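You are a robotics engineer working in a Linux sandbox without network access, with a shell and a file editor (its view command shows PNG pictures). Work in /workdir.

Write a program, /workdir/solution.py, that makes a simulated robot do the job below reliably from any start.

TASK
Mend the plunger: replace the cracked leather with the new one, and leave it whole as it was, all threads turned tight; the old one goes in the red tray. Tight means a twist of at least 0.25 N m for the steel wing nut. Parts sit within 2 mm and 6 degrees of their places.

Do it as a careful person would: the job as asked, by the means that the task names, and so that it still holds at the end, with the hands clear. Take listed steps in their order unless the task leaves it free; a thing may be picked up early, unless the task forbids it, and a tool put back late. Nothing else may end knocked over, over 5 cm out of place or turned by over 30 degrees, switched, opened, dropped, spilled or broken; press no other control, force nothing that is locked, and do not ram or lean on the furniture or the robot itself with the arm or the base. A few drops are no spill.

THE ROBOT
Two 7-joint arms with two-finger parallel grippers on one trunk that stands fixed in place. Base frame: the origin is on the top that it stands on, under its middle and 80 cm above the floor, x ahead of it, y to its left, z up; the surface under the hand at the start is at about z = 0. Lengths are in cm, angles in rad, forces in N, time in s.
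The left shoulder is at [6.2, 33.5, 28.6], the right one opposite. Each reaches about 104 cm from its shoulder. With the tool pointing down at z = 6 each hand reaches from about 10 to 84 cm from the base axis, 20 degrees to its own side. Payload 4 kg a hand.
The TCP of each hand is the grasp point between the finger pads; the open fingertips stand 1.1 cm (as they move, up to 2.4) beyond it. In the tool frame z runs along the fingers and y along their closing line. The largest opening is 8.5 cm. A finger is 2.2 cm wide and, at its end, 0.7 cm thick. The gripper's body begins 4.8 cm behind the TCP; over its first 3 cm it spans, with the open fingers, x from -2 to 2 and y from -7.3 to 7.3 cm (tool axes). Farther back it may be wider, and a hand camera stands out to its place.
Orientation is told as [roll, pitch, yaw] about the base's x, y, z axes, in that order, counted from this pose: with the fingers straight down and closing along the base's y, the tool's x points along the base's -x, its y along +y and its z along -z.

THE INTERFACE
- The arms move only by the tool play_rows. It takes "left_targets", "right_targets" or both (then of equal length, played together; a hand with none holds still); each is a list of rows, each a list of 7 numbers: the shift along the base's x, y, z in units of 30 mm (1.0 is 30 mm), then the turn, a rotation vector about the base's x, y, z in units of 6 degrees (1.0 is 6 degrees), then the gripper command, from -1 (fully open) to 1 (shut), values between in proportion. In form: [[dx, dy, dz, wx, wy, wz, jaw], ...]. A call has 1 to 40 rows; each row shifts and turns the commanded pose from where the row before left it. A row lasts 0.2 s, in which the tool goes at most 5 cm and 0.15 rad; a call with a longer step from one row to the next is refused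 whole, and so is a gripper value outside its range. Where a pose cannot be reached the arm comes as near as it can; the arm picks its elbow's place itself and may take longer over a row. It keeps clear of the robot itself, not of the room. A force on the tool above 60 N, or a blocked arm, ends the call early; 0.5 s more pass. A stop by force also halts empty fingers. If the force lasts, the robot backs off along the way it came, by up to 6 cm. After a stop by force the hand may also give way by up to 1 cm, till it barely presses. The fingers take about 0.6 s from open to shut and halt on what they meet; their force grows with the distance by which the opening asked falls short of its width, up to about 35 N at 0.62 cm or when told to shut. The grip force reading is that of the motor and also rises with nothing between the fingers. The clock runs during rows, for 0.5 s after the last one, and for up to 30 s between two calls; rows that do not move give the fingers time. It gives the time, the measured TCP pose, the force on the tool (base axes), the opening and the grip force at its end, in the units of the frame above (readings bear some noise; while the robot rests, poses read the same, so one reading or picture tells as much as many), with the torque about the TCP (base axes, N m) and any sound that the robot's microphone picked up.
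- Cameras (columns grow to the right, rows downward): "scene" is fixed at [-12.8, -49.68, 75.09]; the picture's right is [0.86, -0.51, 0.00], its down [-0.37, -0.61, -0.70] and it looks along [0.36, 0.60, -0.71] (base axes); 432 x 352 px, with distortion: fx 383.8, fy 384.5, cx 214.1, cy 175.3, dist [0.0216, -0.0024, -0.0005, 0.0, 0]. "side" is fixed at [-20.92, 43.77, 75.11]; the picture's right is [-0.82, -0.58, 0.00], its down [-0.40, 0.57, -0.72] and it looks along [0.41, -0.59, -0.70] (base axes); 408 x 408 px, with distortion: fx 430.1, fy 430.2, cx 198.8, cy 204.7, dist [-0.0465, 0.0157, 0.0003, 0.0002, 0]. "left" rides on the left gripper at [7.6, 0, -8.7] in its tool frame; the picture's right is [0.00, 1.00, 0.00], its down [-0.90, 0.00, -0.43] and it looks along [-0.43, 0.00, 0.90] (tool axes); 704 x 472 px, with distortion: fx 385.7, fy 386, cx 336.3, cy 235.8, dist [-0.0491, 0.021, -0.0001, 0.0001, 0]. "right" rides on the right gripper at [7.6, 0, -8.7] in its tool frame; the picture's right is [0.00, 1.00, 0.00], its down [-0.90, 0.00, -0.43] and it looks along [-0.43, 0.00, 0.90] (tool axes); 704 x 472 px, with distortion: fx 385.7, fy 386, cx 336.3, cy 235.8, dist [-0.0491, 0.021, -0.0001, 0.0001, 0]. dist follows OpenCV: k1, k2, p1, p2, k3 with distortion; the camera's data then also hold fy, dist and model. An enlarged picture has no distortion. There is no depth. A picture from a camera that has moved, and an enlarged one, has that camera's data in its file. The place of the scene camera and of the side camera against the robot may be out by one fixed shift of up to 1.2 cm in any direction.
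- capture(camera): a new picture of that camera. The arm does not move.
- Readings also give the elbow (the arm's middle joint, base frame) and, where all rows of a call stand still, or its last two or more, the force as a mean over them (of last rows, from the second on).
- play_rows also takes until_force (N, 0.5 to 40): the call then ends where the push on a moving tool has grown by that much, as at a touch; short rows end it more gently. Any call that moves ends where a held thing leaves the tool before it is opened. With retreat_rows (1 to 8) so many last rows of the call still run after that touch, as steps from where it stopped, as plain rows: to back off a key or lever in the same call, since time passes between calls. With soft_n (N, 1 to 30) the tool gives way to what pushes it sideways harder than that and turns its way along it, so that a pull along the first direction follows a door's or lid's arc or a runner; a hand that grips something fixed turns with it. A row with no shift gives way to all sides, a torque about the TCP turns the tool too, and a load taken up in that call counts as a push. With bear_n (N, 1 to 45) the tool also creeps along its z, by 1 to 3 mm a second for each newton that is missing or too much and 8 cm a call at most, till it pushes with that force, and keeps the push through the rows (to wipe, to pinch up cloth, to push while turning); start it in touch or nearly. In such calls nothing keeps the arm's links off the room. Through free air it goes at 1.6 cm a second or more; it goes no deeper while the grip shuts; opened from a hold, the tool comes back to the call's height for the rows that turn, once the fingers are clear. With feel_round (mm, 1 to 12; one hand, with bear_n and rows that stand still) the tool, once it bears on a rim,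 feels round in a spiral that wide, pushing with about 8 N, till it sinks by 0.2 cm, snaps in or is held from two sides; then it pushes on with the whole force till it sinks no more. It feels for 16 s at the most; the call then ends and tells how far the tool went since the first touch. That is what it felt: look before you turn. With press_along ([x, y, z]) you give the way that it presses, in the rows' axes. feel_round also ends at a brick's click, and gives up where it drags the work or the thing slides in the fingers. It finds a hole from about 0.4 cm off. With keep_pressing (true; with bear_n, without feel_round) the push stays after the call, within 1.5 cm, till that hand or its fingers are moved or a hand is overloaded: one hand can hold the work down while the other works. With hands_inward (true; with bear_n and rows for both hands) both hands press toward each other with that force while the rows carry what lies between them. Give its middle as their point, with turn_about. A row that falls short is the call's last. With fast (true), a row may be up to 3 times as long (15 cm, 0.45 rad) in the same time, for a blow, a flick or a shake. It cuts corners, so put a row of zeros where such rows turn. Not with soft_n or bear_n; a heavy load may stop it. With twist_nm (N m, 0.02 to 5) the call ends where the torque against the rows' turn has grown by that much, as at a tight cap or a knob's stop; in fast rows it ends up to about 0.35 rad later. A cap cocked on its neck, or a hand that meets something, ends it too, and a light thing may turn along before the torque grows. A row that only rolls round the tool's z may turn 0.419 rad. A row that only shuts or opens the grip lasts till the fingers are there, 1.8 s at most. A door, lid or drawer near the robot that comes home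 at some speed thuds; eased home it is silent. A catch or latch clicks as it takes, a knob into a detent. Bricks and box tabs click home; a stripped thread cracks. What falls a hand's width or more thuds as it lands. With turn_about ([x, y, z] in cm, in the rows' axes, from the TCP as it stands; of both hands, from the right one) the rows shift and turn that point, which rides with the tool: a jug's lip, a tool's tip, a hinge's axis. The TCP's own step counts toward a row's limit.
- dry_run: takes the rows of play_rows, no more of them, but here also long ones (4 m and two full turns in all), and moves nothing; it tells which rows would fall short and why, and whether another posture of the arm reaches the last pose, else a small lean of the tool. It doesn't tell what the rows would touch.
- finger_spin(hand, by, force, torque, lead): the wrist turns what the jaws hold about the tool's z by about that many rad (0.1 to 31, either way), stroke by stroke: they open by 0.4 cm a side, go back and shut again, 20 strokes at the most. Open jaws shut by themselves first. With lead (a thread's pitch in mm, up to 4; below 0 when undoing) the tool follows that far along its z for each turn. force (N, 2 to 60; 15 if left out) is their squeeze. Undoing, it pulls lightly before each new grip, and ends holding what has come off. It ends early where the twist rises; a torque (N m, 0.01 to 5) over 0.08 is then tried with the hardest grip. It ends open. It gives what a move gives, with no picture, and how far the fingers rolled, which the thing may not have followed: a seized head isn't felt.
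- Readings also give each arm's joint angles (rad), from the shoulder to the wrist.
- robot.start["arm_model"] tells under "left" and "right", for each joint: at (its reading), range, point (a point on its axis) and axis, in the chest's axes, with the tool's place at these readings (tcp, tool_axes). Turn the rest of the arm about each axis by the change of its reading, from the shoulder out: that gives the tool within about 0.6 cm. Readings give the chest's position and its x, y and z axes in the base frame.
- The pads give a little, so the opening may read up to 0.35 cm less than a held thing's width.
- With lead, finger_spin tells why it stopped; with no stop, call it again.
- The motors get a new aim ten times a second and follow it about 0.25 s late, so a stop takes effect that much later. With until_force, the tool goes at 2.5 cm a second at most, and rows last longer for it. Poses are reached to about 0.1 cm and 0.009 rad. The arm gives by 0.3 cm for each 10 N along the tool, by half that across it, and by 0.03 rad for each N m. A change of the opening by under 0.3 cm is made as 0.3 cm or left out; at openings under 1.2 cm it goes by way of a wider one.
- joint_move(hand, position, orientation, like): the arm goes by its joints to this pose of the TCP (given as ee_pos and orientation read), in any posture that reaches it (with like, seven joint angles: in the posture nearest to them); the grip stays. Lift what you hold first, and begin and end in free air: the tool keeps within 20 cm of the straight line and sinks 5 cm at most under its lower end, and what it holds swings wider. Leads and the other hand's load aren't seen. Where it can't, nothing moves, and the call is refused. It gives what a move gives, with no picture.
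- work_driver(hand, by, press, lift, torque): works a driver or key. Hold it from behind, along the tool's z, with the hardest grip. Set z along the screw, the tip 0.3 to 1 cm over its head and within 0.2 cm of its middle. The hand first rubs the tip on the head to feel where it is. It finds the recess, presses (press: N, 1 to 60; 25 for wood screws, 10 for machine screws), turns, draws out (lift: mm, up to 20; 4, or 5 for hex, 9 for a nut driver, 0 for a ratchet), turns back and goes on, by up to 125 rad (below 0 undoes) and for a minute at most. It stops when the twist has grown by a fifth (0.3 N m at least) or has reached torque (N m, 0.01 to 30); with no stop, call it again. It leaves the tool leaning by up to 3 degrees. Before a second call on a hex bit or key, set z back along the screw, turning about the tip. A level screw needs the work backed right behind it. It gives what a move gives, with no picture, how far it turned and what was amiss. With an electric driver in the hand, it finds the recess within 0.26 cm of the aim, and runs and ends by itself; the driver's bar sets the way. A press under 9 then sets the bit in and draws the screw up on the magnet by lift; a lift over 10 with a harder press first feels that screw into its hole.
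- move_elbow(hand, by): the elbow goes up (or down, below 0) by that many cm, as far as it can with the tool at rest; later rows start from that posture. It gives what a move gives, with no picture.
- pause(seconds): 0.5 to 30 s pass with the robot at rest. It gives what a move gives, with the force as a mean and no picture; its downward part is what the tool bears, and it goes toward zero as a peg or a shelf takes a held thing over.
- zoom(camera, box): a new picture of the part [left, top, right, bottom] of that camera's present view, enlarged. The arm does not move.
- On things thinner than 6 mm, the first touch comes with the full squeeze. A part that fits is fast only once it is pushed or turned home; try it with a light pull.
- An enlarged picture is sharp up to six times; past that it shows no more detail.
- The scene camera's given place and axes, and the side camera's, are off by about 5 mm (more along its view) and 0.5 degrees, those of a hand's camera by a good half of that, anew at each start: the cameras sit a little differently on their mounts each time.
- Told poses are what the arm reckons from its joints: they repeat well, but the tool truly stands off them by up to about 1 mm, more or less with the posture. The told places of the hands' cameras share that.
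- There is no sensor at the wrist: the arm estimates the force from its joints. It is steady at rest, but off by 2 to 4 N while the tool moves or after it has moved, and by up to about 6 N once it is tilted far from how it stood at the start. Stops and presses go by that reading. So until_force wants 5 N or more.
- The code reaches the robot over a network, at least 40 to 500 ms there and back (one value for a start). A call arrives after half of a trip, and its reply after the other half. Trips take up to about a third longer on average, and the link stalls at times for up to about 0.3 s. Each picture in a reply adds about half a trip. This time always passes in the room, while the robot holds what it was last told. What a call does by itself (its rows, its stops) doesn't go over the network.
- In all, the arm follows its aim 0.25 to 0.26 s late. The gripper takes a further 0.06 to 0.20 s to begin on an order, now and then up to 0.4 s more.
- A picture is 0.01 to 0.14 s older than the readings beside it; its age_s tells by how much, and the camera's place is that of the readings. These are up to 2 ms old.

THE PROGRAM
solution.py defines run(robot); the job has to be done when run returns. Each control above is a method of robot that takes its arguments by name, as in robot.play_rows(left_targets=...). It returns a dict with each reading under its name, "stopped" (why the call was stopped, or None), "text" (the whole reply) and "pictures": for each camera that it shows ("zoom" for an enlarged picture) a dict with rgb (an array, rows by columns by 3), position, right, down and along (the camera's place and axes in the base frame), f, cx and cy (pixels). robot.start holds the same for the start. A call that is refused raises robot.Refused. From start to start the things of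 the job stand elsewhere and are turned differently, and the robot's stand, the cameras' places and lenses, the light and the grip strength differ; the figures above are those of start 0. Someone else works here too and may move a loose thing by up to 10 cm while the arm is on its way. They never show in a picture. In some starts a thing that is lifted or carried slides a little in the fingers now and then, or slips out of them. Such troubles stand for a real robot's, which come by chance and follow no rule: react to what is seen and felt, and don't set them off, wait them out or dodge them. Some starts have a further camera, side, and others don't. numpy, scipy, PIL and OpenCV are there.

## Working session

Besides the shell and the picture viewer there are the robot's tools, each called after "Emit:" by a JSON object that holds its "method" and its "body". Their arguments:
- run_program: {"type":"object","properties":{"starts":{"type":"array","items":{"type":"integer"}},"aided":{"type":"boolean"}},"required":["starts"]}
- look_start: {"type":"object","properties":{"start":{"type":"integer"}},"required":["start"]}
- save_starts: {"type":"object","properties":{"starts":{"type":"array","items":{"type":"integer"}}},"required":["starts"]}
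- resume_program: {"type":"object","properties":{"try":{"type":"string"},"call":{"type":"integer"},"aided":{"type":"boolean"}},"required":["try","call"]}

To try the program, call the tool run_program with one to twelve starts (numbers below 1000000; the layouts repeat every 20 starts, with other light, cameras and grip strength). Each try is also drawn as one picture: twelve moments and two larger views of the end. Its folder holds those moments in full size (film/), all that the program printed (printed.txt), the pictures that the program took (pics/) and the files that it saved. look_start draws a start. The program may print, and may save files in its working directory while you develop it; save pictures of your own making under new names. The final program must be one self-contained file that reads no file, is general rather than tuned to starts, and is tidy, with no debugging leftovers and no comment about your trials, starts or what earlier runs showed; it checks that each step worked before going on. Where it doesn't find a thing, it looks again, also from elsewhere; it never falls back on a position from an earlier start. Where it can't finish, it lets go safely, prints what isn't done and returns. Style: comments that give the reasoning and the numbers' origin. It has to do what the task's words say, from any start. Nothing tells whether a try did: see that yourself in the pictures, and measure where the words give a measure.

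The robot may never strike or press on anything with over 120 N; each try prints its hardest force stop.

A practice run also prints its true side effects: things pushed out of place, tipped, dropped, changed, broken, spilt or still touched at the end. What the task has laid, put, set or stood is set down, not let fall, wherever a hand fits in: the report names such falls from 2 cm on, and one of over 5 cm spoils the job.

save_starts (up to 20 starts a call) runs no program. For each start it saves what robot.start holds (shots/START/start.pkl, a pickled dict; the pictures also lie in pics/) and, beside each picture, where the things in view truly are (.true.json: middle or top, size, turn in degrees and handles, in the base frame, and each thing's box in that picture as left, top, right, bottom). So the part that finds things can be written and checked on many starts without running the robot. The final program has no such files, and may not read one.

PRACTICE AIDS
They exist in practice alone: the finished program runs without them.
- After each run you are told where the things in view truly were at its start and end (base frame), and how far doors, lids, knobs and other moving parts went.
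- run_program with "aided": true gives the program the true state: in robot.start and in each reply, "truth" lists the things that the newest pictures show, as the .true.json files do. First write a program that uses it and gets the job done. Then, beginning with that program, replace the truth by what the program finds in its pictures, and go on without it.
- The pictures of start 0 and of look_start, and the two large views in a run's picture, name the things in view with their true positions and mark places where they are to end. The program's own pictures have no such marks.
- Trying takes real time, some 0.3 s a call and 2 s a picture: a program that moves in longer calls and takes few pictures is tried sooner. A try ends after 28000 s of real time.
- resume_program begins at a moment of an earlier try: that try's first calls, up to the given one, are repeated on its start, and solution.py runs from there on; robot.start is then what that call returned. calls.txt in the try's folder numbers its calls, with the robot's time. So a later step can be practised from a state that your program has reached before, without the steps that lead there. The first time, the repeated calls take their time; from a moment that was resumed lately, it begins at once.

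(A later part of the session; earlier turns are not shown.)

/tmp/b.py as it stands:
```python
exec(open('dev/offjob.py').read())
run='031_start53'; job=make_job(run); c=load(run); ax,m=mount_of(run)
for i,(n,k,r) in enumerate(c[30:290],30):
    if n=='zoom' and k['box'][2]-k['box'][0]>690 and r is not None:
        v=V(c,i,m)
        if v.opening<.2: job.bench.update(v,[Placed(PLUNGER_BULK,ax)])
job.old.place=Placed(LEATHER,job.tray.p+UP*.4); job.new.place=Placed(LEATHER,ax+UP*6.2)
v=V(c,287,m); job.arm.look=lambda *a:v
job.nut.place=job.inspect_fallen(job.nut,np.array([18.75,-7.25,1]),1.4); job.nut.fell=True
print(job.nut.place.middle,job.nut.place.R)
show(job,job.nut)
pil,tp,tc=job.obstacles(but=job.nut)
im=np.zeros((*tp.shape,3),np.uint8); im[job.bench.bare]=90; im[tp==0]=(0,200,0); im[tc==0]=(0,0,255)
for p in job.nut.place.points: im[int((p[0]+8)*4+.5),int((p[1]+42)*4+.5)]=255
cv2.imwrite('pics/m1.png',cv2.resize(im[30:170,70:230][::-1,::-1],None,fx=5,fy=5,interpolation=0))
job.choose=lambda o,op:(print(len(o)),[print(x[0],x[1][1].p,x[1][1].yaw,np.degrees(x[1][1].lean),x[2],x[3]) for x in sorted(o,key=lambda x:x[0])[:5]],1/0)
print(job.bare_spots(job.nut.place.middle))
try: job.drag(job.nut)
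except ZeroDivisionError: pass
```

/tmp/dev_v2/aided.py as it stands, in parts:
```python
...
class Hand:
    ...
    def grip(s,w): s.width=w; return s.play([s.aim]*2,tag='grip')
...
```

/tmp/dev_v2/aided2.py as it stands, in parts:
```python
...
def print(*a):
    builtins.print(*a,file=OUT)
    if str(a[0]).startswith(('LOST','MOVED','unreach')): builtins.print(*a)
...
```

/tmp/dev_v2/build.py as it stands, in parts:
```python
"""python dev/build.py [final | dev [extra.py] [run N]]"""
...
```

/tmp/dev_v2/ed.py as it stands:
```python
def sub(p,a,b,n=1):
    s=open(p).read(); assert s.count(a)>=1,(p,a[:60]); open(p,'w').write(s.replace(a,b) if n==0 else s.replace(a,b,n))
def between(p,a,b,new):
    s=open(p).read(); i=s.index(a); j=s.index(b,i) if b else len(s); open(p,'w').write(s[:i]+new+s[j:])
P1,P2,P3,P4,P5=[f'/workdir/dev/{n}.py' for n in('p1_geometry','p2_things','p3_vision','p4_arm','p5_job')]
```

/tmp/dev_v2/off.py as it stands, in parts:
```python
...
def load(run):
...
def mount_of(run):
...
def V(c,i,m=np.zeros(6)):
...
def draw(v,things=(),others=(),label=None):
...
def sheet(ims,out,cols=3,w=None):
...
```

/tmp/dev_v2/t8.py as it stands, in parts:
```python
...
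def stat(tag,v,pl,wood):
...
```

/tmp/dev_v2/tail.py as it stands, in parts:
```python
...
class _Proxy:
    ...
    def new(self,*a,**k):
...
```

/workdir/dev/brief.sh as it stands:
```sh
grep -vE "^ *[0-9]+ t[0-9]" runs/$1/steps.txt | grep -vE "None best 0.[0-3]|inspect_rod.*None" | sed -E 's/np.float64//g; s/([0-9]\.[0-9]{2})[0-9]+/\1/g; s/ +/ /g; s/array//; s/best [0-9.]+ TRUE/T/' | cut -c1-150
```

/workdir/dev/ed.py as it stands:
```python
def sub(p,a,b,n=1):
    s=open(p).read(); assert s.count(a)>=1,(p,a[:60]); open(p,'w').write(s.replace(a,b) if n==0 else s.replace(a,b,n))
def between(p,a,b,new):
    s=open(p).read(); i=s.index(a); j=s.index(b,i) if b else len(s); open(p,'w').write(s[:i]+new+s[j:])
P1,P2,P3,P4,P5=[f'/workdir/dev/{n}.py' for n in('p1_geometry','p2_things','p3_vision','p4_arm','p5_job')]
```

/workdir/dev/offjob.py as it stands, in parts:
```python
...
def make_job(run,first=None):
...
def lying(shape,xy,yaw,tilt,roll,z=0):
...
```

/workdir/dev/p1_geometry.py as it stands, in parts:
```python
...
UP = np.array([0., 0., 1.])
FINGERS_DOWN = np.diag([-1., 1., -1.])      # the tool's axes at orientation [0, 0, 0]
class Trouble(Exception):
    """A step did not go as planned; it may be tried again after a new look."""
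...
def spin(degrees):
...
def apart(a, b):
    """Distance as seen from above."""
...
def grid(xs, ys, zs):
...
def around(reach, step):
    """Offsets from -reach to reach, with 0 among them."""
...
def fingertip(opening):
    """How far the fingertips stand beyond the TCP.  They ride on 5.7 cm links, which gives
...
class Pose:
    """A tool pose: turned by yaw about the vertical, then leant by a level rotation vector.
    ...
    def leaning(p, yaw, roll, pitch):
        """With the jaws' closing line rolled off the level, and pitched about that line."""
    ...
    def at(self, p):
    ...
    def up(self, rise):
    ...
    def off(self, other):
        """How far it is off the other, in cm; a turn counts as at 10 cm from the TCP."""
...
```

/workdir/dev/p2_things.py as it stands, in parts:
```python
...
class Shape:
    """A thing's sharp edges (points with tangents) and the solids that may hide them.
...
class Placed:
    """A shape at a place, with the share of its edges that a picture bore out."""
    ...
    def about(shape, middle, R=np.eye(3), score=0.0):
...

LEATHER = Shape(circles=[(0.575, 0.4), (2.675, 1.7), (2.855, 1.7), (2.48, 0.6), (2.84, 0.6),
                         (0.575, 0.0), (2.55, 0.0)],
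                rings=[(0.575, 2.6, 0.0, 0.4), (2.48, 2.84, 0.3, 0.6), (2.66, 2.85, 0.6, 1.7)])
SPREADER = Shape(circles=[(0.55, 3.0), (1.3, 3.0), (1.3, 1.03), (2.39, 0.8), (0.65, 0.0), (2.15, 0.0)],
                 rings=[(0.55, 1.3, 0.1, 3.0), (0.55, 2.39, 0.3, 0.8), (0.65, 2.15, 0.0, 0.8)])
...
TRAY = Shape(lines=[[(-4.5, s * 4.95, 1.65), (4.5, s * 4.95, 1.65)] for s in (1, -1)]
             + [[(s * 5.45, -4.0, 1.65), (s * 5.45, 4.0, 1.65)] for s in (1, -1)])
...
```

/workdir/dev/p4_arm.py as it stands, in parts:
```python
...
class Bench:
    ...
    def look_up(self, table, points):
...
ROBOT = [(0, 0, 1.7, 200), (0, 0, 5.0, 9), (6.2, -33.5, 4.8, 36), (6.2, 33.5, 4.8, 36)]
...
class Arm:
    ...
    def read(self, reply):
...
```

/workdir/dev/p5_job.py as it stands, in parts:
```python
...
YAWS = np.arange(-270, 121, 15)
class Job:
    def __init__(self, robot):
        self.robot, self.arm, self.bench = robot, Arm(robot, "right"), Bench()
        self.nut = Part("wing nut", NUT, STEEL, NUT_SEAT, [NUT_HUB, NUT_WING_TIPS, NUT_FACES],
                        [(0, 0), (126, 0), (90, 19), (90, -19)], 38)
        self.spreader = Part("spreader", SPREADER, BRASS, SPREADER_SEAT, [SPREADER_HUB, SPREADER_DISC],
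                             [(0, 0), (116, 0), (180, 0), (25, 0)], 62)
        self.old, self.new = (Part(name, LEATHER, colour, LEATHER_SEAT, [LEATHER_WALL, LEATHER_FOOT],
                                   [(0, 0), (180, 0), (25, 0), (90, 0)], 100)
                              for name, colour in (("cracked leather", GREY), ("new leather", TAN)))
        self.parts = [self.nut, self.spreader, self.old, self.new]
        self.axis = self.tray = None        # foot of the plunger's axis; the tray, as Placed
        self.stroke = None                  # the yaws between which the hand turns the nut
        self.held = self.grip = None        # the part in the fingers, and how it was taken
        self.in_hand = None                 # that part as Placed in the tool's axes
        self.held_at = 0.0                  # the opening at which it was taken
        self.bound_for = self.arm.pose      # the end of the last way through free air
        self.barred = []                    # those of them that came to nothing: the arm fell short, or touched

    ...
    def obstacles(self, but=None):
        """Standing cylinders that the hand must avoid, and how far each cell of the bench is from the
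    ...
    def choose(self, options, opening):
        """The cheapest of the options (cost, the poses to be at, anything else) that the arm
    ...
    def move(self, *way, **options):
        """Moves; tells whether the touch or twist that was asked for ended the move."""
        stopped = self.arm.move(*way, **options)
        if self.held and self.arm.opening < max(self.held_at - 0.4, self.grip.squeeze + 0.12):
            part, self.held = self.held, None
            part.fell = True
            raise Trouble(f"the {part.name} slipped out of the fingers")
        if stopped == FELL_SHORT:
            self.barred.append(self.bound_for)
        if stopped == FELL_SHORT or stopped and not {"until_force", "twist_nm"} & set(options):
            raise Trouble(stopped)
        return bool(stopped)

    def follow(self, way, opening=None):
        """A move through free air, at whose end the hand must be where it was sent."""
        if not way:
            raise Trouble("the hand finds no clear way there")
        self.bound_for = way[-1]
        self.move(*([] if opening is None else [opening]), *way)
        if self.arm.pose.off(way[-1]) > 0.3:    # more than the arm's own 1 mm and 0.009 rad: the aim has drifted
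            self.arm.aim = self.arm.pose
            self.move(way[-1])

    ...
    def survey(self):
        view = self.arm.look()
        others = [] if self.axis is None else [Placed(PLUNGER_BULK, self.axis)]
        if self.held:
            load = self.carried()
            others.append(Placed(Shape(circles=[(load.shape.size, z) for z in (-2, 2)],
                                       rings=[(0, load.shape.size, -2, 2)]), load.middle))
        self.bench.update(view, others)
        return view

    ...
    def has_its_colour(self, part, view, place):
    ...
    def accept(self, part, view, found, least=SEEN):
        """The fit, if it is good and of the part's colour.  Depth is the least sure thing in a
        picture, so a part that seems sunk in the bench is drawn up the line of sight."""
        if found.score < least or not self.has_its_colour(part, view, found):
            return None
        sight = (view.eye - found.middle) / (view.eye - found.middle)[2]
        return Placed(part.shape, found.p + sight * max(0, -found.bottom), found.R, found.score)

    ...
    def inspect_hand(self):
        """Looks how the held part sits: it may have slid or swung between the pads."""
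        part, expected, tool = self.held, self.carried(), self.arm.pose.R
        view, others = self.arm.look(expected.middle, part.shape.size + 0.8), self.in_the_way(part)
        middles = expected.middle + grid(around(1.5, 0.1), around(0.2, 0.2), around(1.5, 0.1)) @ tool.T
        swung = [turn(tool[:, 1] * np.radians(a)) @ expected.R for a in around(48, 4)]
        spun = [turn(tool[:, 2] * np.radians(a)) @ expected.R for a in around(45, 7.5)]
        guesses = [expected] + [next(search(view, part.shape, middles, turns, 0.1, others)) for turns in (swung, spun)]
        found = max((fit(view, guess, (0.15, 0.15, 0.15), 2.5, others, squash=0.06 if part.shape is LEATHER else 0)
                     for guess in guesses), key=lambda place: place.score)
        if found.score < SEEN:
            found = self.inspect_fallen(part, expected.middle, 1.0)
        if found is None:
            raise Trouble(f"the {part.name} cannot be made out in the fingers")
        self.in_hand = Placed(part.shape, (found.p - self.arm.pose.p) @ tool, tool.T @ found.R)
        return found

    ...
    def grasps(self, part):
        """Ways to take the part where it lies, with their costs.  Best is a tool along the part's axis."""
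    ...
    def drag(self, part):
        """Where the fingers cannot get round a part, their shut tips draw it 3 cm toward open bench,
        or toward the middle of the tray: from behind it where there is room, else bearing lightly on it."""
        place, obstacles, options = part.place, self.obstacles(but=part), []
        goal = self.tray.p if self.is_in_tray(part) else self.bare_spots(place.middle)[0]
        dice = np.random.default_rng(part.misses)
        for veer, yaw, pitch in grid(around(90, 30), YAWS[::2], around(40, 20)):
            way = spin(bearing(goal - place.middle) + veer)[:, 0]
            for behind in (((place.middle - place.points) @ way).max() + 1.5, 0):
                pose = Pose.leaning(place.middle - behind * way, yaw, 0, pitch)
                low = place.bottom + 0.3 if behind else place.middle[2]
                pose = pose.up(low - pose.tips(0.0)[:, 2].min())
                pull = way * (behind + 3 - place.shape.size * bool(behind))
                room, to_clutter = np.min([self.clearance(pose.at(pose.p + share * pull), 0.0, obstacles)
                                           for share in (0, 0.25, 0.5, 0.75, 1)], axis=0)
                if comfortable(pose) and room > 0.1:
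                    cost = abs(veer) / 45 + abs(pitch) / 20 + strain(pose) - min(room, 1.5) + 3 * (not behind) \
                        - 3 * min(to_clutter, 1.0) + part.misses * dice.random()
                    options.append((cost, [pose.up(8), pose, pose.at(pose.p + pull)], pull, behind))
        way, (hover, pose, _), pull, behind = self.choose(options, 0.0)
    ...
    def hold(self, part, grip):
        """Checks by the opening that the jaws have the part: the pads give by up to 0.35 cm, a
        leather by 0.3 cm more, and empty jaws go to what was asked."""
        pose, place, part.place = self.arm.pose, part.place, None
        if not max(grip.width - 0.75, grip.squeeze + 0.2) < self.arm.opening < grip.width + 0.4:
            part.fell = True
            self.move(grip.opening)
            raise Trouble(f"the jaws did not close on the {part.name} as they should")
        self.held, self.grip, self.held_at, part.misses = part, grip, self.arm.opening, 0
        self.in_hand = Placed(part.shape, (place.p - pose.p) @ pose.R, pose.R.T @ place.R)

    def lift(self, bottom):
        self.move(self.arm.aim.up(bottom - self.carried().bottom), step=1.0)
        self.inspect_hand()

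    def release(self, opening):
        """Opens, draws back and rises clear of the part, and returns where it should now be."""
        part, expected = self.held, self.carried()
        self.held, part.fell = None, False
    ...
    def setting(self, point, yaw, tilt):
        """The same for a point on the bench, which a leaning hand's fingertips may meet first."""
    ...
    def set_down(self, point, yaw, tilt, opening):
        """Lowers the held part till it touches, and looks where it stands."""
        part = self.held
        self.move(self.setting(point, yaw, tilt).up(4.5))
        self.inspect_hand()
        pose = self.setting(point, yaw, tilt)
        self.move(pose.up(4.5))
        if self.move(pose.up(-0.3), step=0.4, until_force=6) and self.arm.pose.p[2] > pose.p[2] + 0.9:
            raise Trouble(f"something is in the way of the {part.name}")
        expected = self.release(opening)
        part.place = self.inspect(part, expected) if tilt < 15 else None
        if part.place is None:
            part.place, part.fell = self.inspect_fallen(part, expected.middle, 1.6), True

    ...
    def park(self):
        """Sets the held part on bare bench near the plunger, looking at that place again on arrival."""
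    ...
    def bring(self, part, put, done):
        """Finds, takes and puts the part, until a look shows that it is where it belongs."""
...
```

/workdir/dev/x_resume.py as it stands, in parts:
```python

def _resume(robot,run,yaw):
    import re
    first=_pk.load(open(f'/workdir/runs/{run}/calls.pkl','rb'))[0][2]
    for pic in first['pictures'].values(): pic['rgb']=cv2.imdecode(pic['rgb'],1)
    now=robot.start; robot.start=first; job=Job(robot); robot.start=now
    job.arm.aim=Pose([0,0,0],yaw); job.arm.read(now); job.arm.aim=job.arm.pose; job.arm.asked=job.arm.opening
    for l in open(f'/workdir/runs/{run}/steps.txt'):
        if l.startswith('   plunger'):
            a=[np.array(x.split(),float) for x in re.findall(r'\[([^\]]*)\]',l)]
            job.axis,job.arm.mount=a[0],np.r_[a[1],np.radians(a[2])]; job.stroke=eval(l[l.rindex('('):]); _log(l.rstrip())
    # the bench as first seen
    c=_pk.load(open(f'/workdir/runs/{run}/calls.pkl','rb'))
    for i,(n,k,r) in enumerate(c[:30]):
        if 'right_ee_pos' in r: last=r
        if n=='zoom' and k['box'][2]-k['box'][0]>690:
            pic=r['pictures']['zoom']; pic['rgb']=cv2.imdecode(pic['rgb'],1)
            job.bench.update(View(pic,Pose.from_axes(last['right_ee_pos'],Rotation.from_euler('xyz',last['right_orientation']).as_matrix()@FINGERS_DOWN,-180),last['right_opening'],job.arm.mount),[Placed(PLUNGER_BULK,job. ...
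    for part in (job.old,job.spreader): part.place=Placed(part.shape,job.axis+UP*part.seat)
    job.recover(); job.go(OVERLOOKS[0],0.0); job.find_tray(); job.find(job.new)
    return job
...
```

```bash
cd /workdir; python - <<'E'
exec(open('dev/ed.py').read())
between(P2,'LEATHER = Shape(','SPREADER = Shape(','''LEATHER = Shape(circles=[(0.575, 0.4), (2.675, 1.7), (2.855, 1.7), (2.48, 0.6), (0.575, 0.0), (2.68, 0.15)],
                rings=[(0.575, 2.68, 0.15, 0.4), (2.48, 2.7, 0.3, 0.6), (2.66, 2.85, 0.6, 1.7)])
''')
sub(P5,'''        self.held_at = 0.0                  # the opening at which it was taken
''','''        self.held_at = 0.0                  # the opening at which it was taken
        self.in_doubt = False               # how it sits in the fingers is not known
''')
sub(P5,'''            part, self.held = self.held, None
            part.fell = True
            raise Trouble(f"the {part.name} slipped out of the fingers")
''','''            part = self.held
            self.arm.move(rest=4)           # time for the jaws to close on whatever is left between them
            if self.arm.opening > self.grip.squeeze + 0.2:
                self.doubt()
                raise Trouble(f"the {part.name} has shifted in the fingers")
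            self.held, part.fell = None, True
            raise Trouble(f"the {part.name} slipped out of the fingers")
''')
sub(P5,'''    def follow(self, way, opening=None):''','''    def doubt(self):
        """The held part sits in some unknown way.  It counts as hanging at the fingertips, and
        will be set down by touch and taken anew."""
        self.in_doubt, self.grip, self.held_at = True, self.held.grips[0], self.arm.opening
        self.in_hand = Placed.about(self.held.shape, UP * fingertip(self.held_at), FINGERS_DOWN)

    def follow(self, way, opening=None):''')
sub(P5,'''        if found is None:
            raise Trouble(f"the {part.name} cannot be made out in the fingers")''','''        if found is None:
            self.doubt()
            raise Trouble(f"the {part.name} cannot be made out in the fingers")''')
sub(P5,'''        self.held, self.grip, self.held_at, part.misses = part, grip, self.arm.opening, 0
''','''        self.held, self.grip, self.held_at, self.in_doubt, part.misses = part, grip, self.arm.opening, False, 0
''')
sub(P5,'''        self.inspect_hand()
        pose = self.setting(point, yaw, tilt)
        self.move(pose.up(4.5))
        if self.move(pose.up(-0.3), step=0.4, until_force=6) and self.arm.pose.p[2] > pose.p[2] + 0.9:
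''','''        if not self.in_doubt:
            self.inspect_hand()
        pose = self.setting(point, yaw, tilt)
        self.move(pose.up(4.5))
        touched = self.move(pose.up(-0.3), step=0.4, until_force=6)
        if touched and self.arm.pose.p[2] > pose.p[2] + 0.9 and not self.in_doubt:
''')
sub(P5,'''                if self.held:
                    put()
''','''                if self.held:
                    self.park() if self.in_doubt else put()
''')
sub(P5,'''                pose = Pose.leaning(place.middle - behind * way, yaw, 0, pitch)
''','''                pose = Pose.leaning(place.middle - behind * way, yaw, 0, pitch)
                pose = pose.at(pose.p - fingertip(0.0) * pose.R[:, 2])
''')
sub(P5,'''        if found.score < least or not self.has_its_colour(part, view, found):
            return None
''','''        in_robot = any(apart(found.middle, (x, y, 0)) < radius and found.middle[2] < top for x, y, radius, top in ROBOT)
        if found.score < least or in_robot or not self.has_its_colour(part, view, found):
            return None
''')
sub(P5,'"""The fit, if it is good and of the part\'s colour.  Depth is the least sure thing in a\n        picture,','"""The fit, if it is good, of the part\'s colour and no piece of the robot.  Depth is the least sure\n        thing in a picture,')
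E
python /tmp/b.py
cat > /tmp/mc.py <<'E'
exec(open('dev/offjob.py').read())
run,name,seed,N=sys.argv[1],sys.argv[2],int(sys.argv[3]),int(sys.argv[4])
job=make_job(run); ax=job.axis; rng=np.random.default_rng(seed); part=getattr(job,name)
job.old.place=Placed(LEATHER,job.tray.p+UP*.4); job.new.place=Placed(LEATHER,ax+UP*6.2)
if name=='new': job.spreader.place=None
if name=='old': job.new.place=job.spreader.place=None
part.place=None; pil,tp,tc=job.obstacles()
rests={'nut':[(0,0),(126,0),(90,19)],'spreader':[(0,0),(116,0),(180,0)],'new':[(0,0),(180,0)],'old':[(0,0),(180,0)]}[name]
n=0; stat={}
while n<N:
    xy=ax[:2]+rng.uniform(-14,14,2)*(1,1.3); r=rests[rng.integers(len(rests))]; yaw=rng.uniform(0,360)
    if xy[0]<-6: continue
    tray=(np.abs(xy-job.tray.p[:2])<5).all()
    P=lying(part.shape,xy,yaw,*r,z=.4*tray); low=P.points
    if (job.bench.look_up(tp,low[low[:,2]<1])==0).any() or (job.bench.look_up(tc,low)==0).any(): continue
    d=apart(low[:,None],pil[:,:3])-pil[:,2]
    if ((d<0)&(low[:,2:]<pil[:,3])&(pil[:,3]<10)&((pil[:,3]<4)|(pil[:,2]>4))).any(): continue
    near=min(job.bench.look_up(tp,low).min(),job.bench.look_up(tc,low).min(),d[:,(pil[:,3]<2)|(pil[:,2]>4)].min())
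    if near>1.0: continue
    n+=1; part.place=P; part.fell=True; part.misses=0
    o=list(job.grasps(part)); res='grasp'
    try: job.choose(o,7.0)
    except Trouble:
        res='drag' if not o else 'noroute-grasp'
        ch=job.choose; got=[]
        def c2(o,op): got.append(len(o)); got.append(ch(o,op)); 1/0
        job.choose=c2
        try: job.drag(part)
        except ZeroDivisionError: res+=' behind' if got[1][3] else ' top'
        except Trouble: res+=f' NONE'; print(res,got,xy.round(1),r,round(yaw),'tray' if tray else '')
        del job.choose
    stat[res]=stat.get(res,0)+1
print(run,name,stat)
E
nproc; for n in nut spreader new; do for r in 030_start62 030_start24; do timeout 550 python /tmp/mc.py $r $n 1 40 > /tmp/mc_$n$r 2>&1 & done; done; wait; cat /tmp/mc_*
```

```text
[18.69 -7.19  1.02] [[-0.49 -0.12 -0.87]
 [ 0.85  0.17 -0.5 ]
 [ 0.21 -0.98  0.02]]
0 options 0.1 s
[array([25.5, -4.5,  0. ]), array([21. , -0.5,  0. ]), array([22. , 13.5,  0. ]), array([19.  , 18.75,  0.  ]), array([25.75, 18.25,  0.  ]), array([13. , 19.5,  0. ]), array([ 6.75, 19.5 ,  0.  ]), array([22.75, 23.5 ,  0.  ]), array([16.75, 24.5 ,  0.  ]), array([10.5, 25. ,  0. ])]
38
-0.19580972221287318 [ 18.85 -11.32   2.94] -30.0 [10.   17.32 -0.  ] [0.65 4.38 0.  ] 3.7575192079668147
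-0.15964967278722675 [ 18.85 -11.32   2.94] -210.0 [10.   17.32 -0.  ] [0.65 4.38 0.  ] 3.7575192079668147
0.27558816223032423 [ 20.8  -11.13   2.94] -30.0 [10.   17.32 -0.  ] [-1.64  4.16  0.  ] 3.7991891530677377
0.28442490212435967 [ 20.8  -11.13   2.94] -210.0 [10.   17.32 -0.  ] [-1.64  4.16  0.  ] 3.7991891530677377
0.3329440299139228 [ 20.8  -10.31   2.94] -150.0 [-10.    17.32   0.  ] [-1.64  4.16  0.  ] 3.7991891530677377
2
030_start24 new {'grasp': 39, 'drag behind': 1}
030_start62 new {'grasp': 40}
drag NONE [0] [ 2.9 -5.8] (90, 19) 49 
drag NONE [0] [8.9 7.2] (0, 0) 273 
030_start24 nut {'drag behind': 9, 'drag top': 4, 'grasp': 25, 'drag NONE': 2}
drag NONE [0] [ 1.9 -5.9] (0, 0) 26 
drag NONE [0] [ 4.  12.1] (0, 0) 273 
030_start62 nut {'drag behind': 7, 'grasp': 25, 'drag top': 6, 'drag NONE': 2}
030_start24 spreader {'grasp': 40}
030_start62 spreader {'grasp': 39, 'drag behind': 1}
```

```bash
cd /workdir; python - <<'E'
exec(open('dev/ed.py').read())
sub(P5,'grid(around(90, 30), YAWS[::2], around(40, 20))','grid(around(90, 30), YAWS[::2], around(60, 20))')
sub('/workdir/dev/x_resume.py','def _resume(robot,run,yaw):','def _resume(robot,run,yaw,mounted=None):')
sub('/workdir/dev/x_resume.py','''    for part in (job.old,job.spreader): part.place=Placed(part.shape,job.axis+UP*part.seat)
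''','''    for part in [getattr(job,n) for n in (('old','spreader') if mounted is None else mounted)]: part.place=Placed(part.shape,job.axis+UP*part.seat)
    if mounted is not None:
        job.tray=Placed(TRAY,job.axis+[-1.5,15,0],spin(90)); job.old.place=Placed(LEATHER,job.tray.p+UP*.4); return job
''')
E
(cat dev/x_resume.py; cat <<'E'
def _run(robot):
    job=_resume(robot,'031_start53',-180,['new','spreader']); job.nut.fell=True
    job.bring(job.nut,job.mount,job.is_mounted)
E
) > dev/x.py; python dev/build.py dev dev/x.py; grep -E "^1[0-9][0-9] t" runs/031_start57/steps.txt | tail -3 | cut -c1-150
```

```text
167 t385.4 overlooks<find n15 p[22.02, -16.03, 32.01] o[  -0.    0. -120.] F[-1.8, 3.9, -2.9] Tz-0.16 w0.0 g19.2   
175 t404.5 overlooks<find n13 p[19.97, 7.99, 31.95] o[  0.  -0. -90.] F[-1.3, 2.2, -1.6] Tz-0.07 w0.0 g19.3   
181 t420.0 overlooks<find n13 p[8.06, -14.01, 33.99] o[  -0.   -0. -150.] F[1.7, 3.7, 1.3] Tz0.04 w0.0 g19.1   
```

Emit:
{"method": "resume_program", "body": {"try": "runs/031_start53", "call": 288, "aided": true}}

```text
start 53: the program ran to its end; ended at 1432 s after 269 calls; force stops 0; side effects: none; picture: runs/032_start53/film.png
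truly, at the start (base frame, cm): new leather middle [14.8, -21.0, 0.9], turned -168.0 degrees; brass spreader middle [14.0, -7.0, 8.1], turned -90.0 degrees; steel wing nut middle [14.0, -7.0, 10.8], turned -90.0 degrees; cracked leather middle [14.0, -7.0, 7.1], turned -90.0 degrees; scrap tray top [12.5, 8.0, 0.4], turned -90.0 degrees; flower press crank middle [43.0, 1.0, 28.4], turned to 0.0 degrees (shut 0.0, open 1800.0); flower press platen middle [49.0, 1.0, 11.5], slid to 0.0 (shut 0.0, open 8.6); 200 gram weight middle [41.0, -50.0, 2.2], turned -90.0 degrees; 100 gram weight middle [41.0, -44.5, 1.8], turned -90.0 degrees; 50 gram weight middle [41.0, -39.0, 1.4], turned -90.0 degrees; 20 gram weight middle [41.0, -33.5, 1.0], turned -90.0 degrees; 20 gram weight middle [41.0, -28.0, 1.0], turned -90.0 degrees; olive soap cake middle [28.0, -34.0, 2.0], turned -98.0 degrees; daisy head middle [31.5, -0.5, 0.7], turned -10.0 degrees; daisy head middle [27.0, -8.5, 0.7], turned 30.0 degrees
truly, at the end (base frame, cm): new leather middle [14.0, -7.0, 7.1], turned 111.0 degrees; brass spreader middle [14.0, -6.9, 8.1], turned 179.0 degrees; steel wing nut middle [18.4, 15.0, 0.9], turned -125.0 degrees; cracked leather middle [12.6, 8.0, 1.3], turned -37.0 degrees; scrap tray top [12.5, 7.8, 0.4], turned -91.0 degrees; red tray middle [12.5, 7.8, 0.9], turned -91.0 degrees; daisy head middle [29.0, 11.0, 0.7], turned -90.0 degrees; daisy head middle [25.5, 4.5, 0.7], turned -50.0 degrees; kernel dish middle [31.0, 30.0, 2.1], turned -90.0 degrees; nutcracker lever middle [53.8, 49.0, 20.8], turned to 0.0 degrees (shut 0.0, open 93.0); flower press crank middle [43.0, 1.0, 28.4], turned to 0.0 degrees (shut 0.0, open 1800.0); daisy head middle [27.7,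 -11.8, 0.7], turned 21.0 degrees; walnut middle [46.0, 25.0, 1.4], turned 110.0 degrees; flower press platen middle [49.0, 1.0, 11.5], slid to 0.0 (shut 0.0, open 8.6); walnut middle [46.0, 32.0, 1.4], turned 70.0 degrees; beeswax block middle [28.0, -23.0, 1.9], turned -80.0 degrees
truly, parts that move: flower press crank turns from 0 (shut) to 1800 (open) degrees: 0 at the start, 0 to 0 on the way, 0 at the end; flower press platen slides from 0 (shut) to 86 (open) mm: 0 at the start, 0 to 0 on the way, 0 at the end; nutcracker lever turns from 0 (shut) to 93 (open) degrees: 0 at the start, 0 to 0 on the way, 0 at the end
Trouble: the jaws did not close on the wing nut as they should
Trouble: stopped in row 1 (right hand): the held thing left the tool; the commanded pose is now the measured one
Trouble: the wing nut is no longer where it was
Trouble: stopped in row 1 (right hand): the held thing left the tool; the commanded pose is now the measured one
Trouble: the wing nut is no longer where it was
Traceback (most recent call last):
  File "solution.py", line 1586, in run
    try: _run(p)
         ~~~~^^^
  File "solution.py", line 1656, in _run
    job.bring(job.nut,job.mount,job.is_mounted)
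    ~~~~~~~~~^^^^^^^^^^^^^^^^^^^^^^^^^^^^^^^^^^
  File "solution.py", line 1454, in bring
    raise GiveUp(f"the {part.name} could not be brought to its place")
<run_path>.GiveUp: the wing nut could not be brought to its place
```

```bash
cd /workdir; sh dev/brief.sh 032_start53 | grep -v "fallen.*None T" | cut -c1-170 | head -70; grep -B7 -A3 "Trouble: stopped" runs/032_start53/steps.txt | cut -c1-200 | head -26
```

```text
 plunger [14. -7.01 0. ] [0.29 0.07 0.13] [ 0.03 0.07 -0.46] (-180, 0)
3 fallen? wing nut [18.75 -7.25 1. ] mid[18.73 -7.19 1.1 ] tilt 89.0 yaw 119 score 0.67 T [18.7, -7.2, 0.9] yaw -61.0 tilt 90
 chose of 31 yaw -150 lean [-10. 17.] [([-1.1 , 4.25, 0. ]), (3.71)]
12 fallen? wing nut [-6.75 -3.75 0.84] mid[-4.16 -3.06 1.4 ] tilt 92.7 yaw -175 score 0.56 T [18.0, -4.2, 0.9] yaw -64.0 tilt 90
15 fallen? wing nut [18. -4.25 1. ] mid[17.97 -4.14 0.97] tilt 91.2 yaw 116 score 0.57 T [18.0, -4.2, 0.9] yaw -64.0 tilt 90
16 fallen? wing nut [-6.75 -3.5 0.84] mid[-4.17 -3.06 1.4 ] tilt 92.8 yaw -174 score 0.59 T [18.0, -4.2, 0.9] yaw -64.0 tilt 90
27 fallen? wing nut [18. -4. 1.] mid[18. -4.21 1.08] tilt 85.8 yaw 116 score 0.55 T [18.0, -4.2, 0.9] yaw -64.0 tilt 90
37 fallen? wing nut [18. -4. 1.] mid[17.96 -4.14 1.03] tilt 90.8 yaw 118 score 0.61 T [18.0, -4.2, 0.9] yaw -64.0 tilt 90
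 chose of 67 yaw -120 lean [-17. 10.] [([2.92, 0.68, 0. ]), 0]
49 fallen? wing nut [18. -4. 1.] mid[18.02 -4.12 0.98] tilt 91.0 yaw 117 score 0.58 T [18.0, -4.2, 0.9] yaw -64.0 tilt 90
60 fallen? wing nut [18.25 -4.25 1. ] mid[18.03 -4.21 1.07] tilt 86.1 yaw 116 score 0.60 T [18.0, -4.2, 0.9] yaw -64.0 tilt 90
71 fallen? wing nut [18. -4. 1.] mid[18.01 -4.1 1. ] tilt 90.5 yaw 118 score 0.63 T [18.0, -4.2, 0.9] yaw -64.0 tilt 90
 chose of 53 yaw -120 lean [-17. 10.] [([3. , 0.04, 0. ]), 0]
81 fallen? wing nut [18.5 -6. 0.84] mid[18.13 -4.21 0.98] tilt 90.8 yaw 112 score 0.55 T [18.2, -4.3, 0.9] yaw -69.0 tilt 90
83 fallen? wing nut [18.25 -4.25 1. ] mid[18.13 -4.21 0.98] tilt 90.9 yaw 112 score 0.57 T [18.2, -4.3, 0.9] yaw -69.0 tilt 90
94 fallen? wing nut [18.25 -4.25 1. ] mid[18.15 -4.3 1.1 ] tilt 84.8 yaw 112 score 0.55 T [18.2, -4.3, 0.9] yaw -69.0 tilt 90
105 fallen? wing nut [18.25 -4.25 1. ] mid[18.13 -4.21 1.01] tilt 89.6 yaw 113 score 0.65 T [18.2, -4.3, 0.9] yaw -69.0 tilt 90
 chose of 61 yaw 0 lean [ 0. 20.] [([-0.03, -4.05, 0. ]), (3.37)]
114 fallen? wing nut [18.75 -6.25 1. ] mid[18.65 -6.1 1.05] tilt 91.5 yaw 128 score 0.72 T [18.6, -6.2, 0.9] yaw -52.0 tilt 90
 chose of 49 yaw -30 lean [10. 17.] [([-1.29, 4.22, 0. ]), (3.74)]
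123 fallen? wing nut [18.5 -5.25 1. ] mid[18.24 -3.99 1.01] tilt 89.2 yaw 132 score 0.62 T [18.2, -4.0, 0.9] yaw -48.0 tilt 90
 chose of 86 yaw -120 lean [-17. 10.] [([-0.01, -3.81, 0. ]), (3.14)]
134 fallen? wing nut [18.25 -4.75 1. ] mid[18.25 -4.68 0.97] tilt 91.1 yaw 137 score 0.59 T [18.3, -4.8, 0.9] yaw -44.0 tilt 90
141 fallen? wing nut [18.5 -4.75 1. ] mid[18.35 -4.72 1.21] tilt 89.9 yaw 135 score 0.57 T [18.3, -4.8, 0.9] yaw -44.0 tilt 90
144 fallen? wing nut [18.25 -4.75 1. ] mid[18.46 -4.87 1.86] tilt 79.2 yaw 136 score 0.58 T [18.3, -4.8, 0.9] yaw -44.0 tilt 90
153 fallen? wing nut [18.5 -5. 1. ] mid[18.24 -4.74 1.01] tilt 89.4 yaw 136 score 0.62 T [18.3, -4.8, 0.9] yaw -44.0 tilt 90
 chose of 68 yaw -180 lean [-0. 20.] [([0.01, 4.35, 0. ]), (3.68)]
162 fallen? wing nut [18.5 -1.5 1. ] mid[18.43 -1.5 1.06] tilt 87.0 yaw 133 score 0.60 T [18.4, -1.5, 0.9] yaw -48.0 tilt 90
 chose of 14 yaw -137 lean [-3. 4.] [4.6, (0.25)]
165 inspect wing nut mid[18.4 -1.48 0.99] tilt 90.4 yaw 133 score 0.56 T [18.4, -1.5, 0.9] yaw -48.0 tilt 90
168 inspect wing nut mid[18.43 -1.48 0.98] tilt 90.9 yaw 133 score 0.64 T [18.4, -1.5, 0.9] yaw -48.0 tilt 90
## Trouble: the jaws did not close on the wing nut as they should
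175 fallen? wing nut [23. 0.5 0.84] mid[23.05 0.51 0.86] tilt 127.3 yaw 103 score 0.62 T [23.1, 0.5, 0.9] yaw -78.0 tilt 126
 chose of 347 yaw -90 lean [20. 0.] [([-3.59, 0.02, 0. ]), (2.92)]
183 fallen? wing nut [21. -0.25 1. ] mid[20.9 -0.01 1.03] tilt 93.9 yaw 98 score 0.63 T [20.9, 0.0, 0.9] yaw -81.0 tilt 90
 chose of 7 yaw -81 lean [10. 2.] [1.7, (0.54)]
186 inspect wing nut mid[20.9 0.03 1.18] tilt 90.3 yaw 99 score 0.68 T [20.9, 0.0, 0.9] yaw -81.0 tilt 90
189 inspect wing nut mid[20.93 0. 1.01] tilt 89.6 yaw 99 score 0.66 T [20.9, 0.0, 0.9] yaw -81.0 tilt 90
192 in hand wing nut mid[20.94 0.13 5.05] tilt 90.1 yaw 102 score 0.75 tool [-0.01 0.36 2.11] skew 90.7 TRUE [21.0, 0.1, 5.0] yaw -78.0 tilt 91
 chose of 497 yaw -75 lean [-8. -3.] [([20.75, 16.75, 0. ]), (-75.0), (0.0)]
197 in hand wing nut mid[20.86 16.52 5.28] tilt 90.5 yaw 109 score 0.77 tool [-0.23 0.36 2.38] skew 91.1 TRUE [20.9, 16.7, 5.5] yaw -72.0 tilt 90
201 inspect wing nut mid[20.58 17.4 1.02] tilt 91.6 yaw 109 score 0.75 T [20.7, 17.4, 0.9] yaw -72.0 tilt 90
 chose of 10 yaw -72 lean [-19. -6.] [1.7, (0.56)]
204 inspect wing nut mid[20.57 17.45 1.03] tilt 91.6 yaw 109 score 0.67 T [20.7, 17.4, 0.9] yaw -72.0 tilt 90
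 chose of 23 yaw -161 lean [0. 0.] [4.6, (0.15)]
207 inspect wing nut mid[20.66 17.42 1. ] tilt 90.0 yaw 108 score 0.80 T [20.7, 17.4, 0.9] yaw -72.0 tilt 90
210 inspect wing nut mid[20.68 17.38 1. ] tilt 89.8 yaw 108 score 0.80 T [20.7, 17.4, 0.9] yaw -72.0 tilt 90
## Trouble: stopped in row 1 (right hand): the held thing left the tool; the commanded pose is now the measured one
 chose of 19 yaw -162 lean [-2. 5.] [4.6, (0.10)]
## Trouble: the wing nut is no longer where it was
240 fallen? wing nut [17.25 16.75 1. ] mid[17.18 16.69 1. ] tilt 90.0 yaw 159 score 0.72 T [17.4, 16.7, 0.9] yaw 159.0 tilt 90
 chose of 394 yaw -120 lean [0. 0.] [([ 4.12, -1.46, 0. ]), (3.70)]
248 fallen? wing nut [20.75 16. 1. ] mid[20.76 15.91 1. ] tilt 89.7 yaw 19 score 0.61 T [20.8, 15.8, 0.9] yaw -161.0 tilt 90
 chose of 13 yaw -71 lean [0. 0.] [4.6, (0.11)]
251 inspect wing nut mid[20.78 15.88 0.98] tilt 90.7 yaw 20 score 0.64 T [20.8, 15.8, 0.9] yaw -161.0 tilt 90
254 inspect wing nut mid[20.76 15.87 0.98] tilt 90.9 yaw 20 score 0.69 T [20.8, 15.8, 0.9] yaw -161.0 tilt 90
## Trouble: stopped in row 1 (right hand): the held thing left the tool; the commanded pose is now the measured one
 chose of 13 yaw -70 lean [0. 0.] [4.6, (0.13)]
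## Trouble: the wing nut is no longer where it was
263 fallen? wing nut [15.5 14.75 1.17] mid[15.69 15.15 1.2 ] tilt 178.9 yaw -156 score 0.74 T [15.7, 15.2, 1.2] yaw -156.0 tilt 180
 chose of 341 yaw -120 lean [0. 0.] [([ 4.3 , -0.04, 0. ]), (3.62)]
## Traceback (most recent call last):
 File "solution.py", line 1586, in run
 try: _run(p)
 ~~~~^^^
 File "solution.py", line 1656, in _run
 job.bring(job.nut,job.mount,job.is_mounted)
 ~~~~~~~~~^^^^^^^^^^^^^^^^^^^^^^^^^^^^^^^^^^
 File "solution.py", line 1454, in bring
 raise GiveUp(f"the {part.name} could not be brought to its place")
206 t1316.0 take n17 p[21.01, 17.64, 10.4] o[   0.   -0. -161.] F[-0.5, 1.1, 1.5] Tz0.08 w6.16 g0.0   
207    inspect wing nut mid[20.66 17.42  1.  ] tilt 90.0 yaw 108 score 0.80 best 0.83 TRUE [20.7, 17.4, 0.9] yaw -72.0 tilt 90
208 t1317.8 take n2 p[21.08, 17.64, 6.78] o[   0.   -0. -161.] F[0.3, 0.7, 1.4] Tz0.17 w6.16 g0.1   
209 t1320.3 take n9 p[21.14, 17.61, 2.31] o[   0.   -0. -161.] F[-0.6, 2.1, 1.1] Tz0.12 w6.16 g0.0 {'until_force': 8}  
210    inspect wing nut mid[20.68 17.38  1.  ] tilt 89.8 yaw 108 score 0.80 best 0.80 TRUE [20.7, 17.4, 0.9] yaw -72.0 tilt 90
211 t1323.5 take n6 p[21.15, 17.62, 2.04] o[   0.   -0. -161.] F[-1.1, 0.5, 4.9] Tz0.04 w5.28 g0.7 {'until_force': 6}  
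212 t1325.2 take n1 p[21.28, 17.76, 2.4] o[   0.   -0. -161.] F[-1.0, 0.6, 0.4] Tz0.05 w0.0 g28.0  stopped in row 1 (right hand): the held thing left the tool; the comma 
## Trouble: stopped in row 1 (right hand): the held thing left the tool; the commanded pose is now the measured one
213 t1327.9 recover n10 p[21.21, 17.78, 16.98] o[  -0.   -0. -161.] F[0.1, 1.0, 0.0] Tz0.05 w0.0 g27.9   
   chose of 19 yaw -162 lean [-2.  5.] [4.6, np.float64(0.10274809866234014)]
215 t1331.0 take n7 p[20.68, 17.37, 10.33] o[  -0.   -5. -162.] F[0.3, 0.6, 0.2] Tz0.13 w6.16 g0.1   
--
250 t1389.8 take n13 p[20.86, 15.45, 10.27] o[  0.   0. -71.] F[0.1, 0.4, 0.5] Tz0.01 w6.16 g0.1   
251    inspect wing nut mid[20.78 15.88  0.98] tilt 90.7 yaw 20 score 0.64 best 0.67 TRUE [20.8, 15.8, 0.9] yaw -161.0 tilt 90
252 t1391.5 take n2 p[20.84, 15.44, 6.73] o[  0.   0. -71.] F[-0.5, 1.0, 0.2] Tz0.05 w6.16 g0.2   
253 t1394.1 take n9 p[20.86, 15.44, 2.3] o[  0.   0. -71.] F[-0.2, 0.9, 0.1] Tz0.1 w6.16 g0.1 {'until_force': 8}  
254    inspect wing nut mid[20.76 15.87  0.98] tilt 90.9 yaw 20 score 0.69 best 0.69 TRUE [20.8, 15.8, 0.9] yaw -161.0 tilt 90
255 t1396.7 take n6 p[20.84, 15.49, 2.04] o[  0.   0. -71.] F[-0.3, 0.0, 5.2] Tz0.08 w5.28 g0.6 {'until_force': 6}  
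256 t1398.6 take n1 p[20.84, 15.71, 2.44] o[  0.  -0. -71.] F[0.1, 0.6, 2.0] Tz0.03 w1.15 g35.8  stopped in row 1 (right hand): the held thing left the tool; the comma 
## Trouble: stopped in row 1 (right hand): the held thing left the tool; the commanded pose is now the measured one
257 t1401.4 recover n10 p[20.81, 15.75, 17.06] o[  0.  -0. -71.] F[0.9, -0.3, -0.2] Tz0.1 w1.15 g35.6   
   chose of 13 yaw -70 lean [0. 0.] [4.6, np.float64(0.1321264420842687)]
259 t1404.5 take n7 p[21.13, 14.89, 10.21] o[ -0.   0. -70.] F[-0.3, 2.8, 0.3] Tz0.07 w6.24 g0.0   ['heard: thud']
```

```bash
cd /workdir; grep -E "^ ?(4[0-3]|7[3-7]) t" runs/032_start53/steps.txt | cut -c1-200; python - <<'E'
exec(open('dev/off.py').read().split("if __name__")[0])
c=load('032_start53'); ax,m=mount_of('032_start53')
ims=[]
for i in (189,192,207,210,248,254):
    v=V(c,i,m); ims.append(draw(v,label=i))
sheet(ims,'pics/m1.png',3,470)
E
```

```text
 40 t774.4 drag<take n2 p[18.27, -3.39, 8.09] o[   0.  -20. -120.] F[-1.2, 0.2, 0.7] Tz0.21 w0.0 g29.3   
 41 t777.5 drag<take n14 p[18.34, -3.31, 4.46] o[   0.  -20. -120.] F[-0.4, 0.8, 3.0] Tz0.12 w0.0 g29.0 {'until_force': 6} stopped in row 12 (right hand): the force on the tool changed by as mu 
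 42 t779.9 drag<take n8 p[21.12, -2.9, 3.85] o[   0.  -20. -120.] F[-1.3, 2.0, 0.6] Tz0.26 w0.0 g28.7 {'bear_n': 6}  
 43 t782.0 drag<take n6 p[21.11, -2.89, 17.01] o[   0.  -20. -120.] F[-1.5, 0.0, -0.5] Tz0.17 w0.0 g29.1   
 73 t900.0 drag<take n21 p[18.42, -3.41, 11.59] o[   0.  -20. -120.] F[-0.3, 0.0, 0.2] Tz0.03 w0.0 g28.9   
 74 t901.2 drag<take n2 p[18.4, -3.36, 8.03] o[  -0.  -20. -120.] F[-0.3, 1.0, 0.5] Tz0.23 w0.0 g29.1   
 75 t904.2 drag<take n14 p[18.42, -3.38, 4.47] o[  -0.  -20. -120.] F[-1.3, -0.1, 2.9] Tz0.21 w0.0 g29.0 {'until_force': 6} stopped in row 11 (right hand): the force on the tool changed by as mu 
 76 t906.5 drag<take n8 p[21.32, -3.56, 3.77] o[  -0.  -20. -120.] F[-2.1, -0.3, 1.6] Tz0.19 w0.0 g29.0 {'bear_n': 6}  
 77 t908.5 drag<take n6 p[21.28, -3.54, 17.06] o[  -0.  -20. -120.] F[0.2, 2.0, 1.4] Tz0.09 w0.0 g28.7   
```

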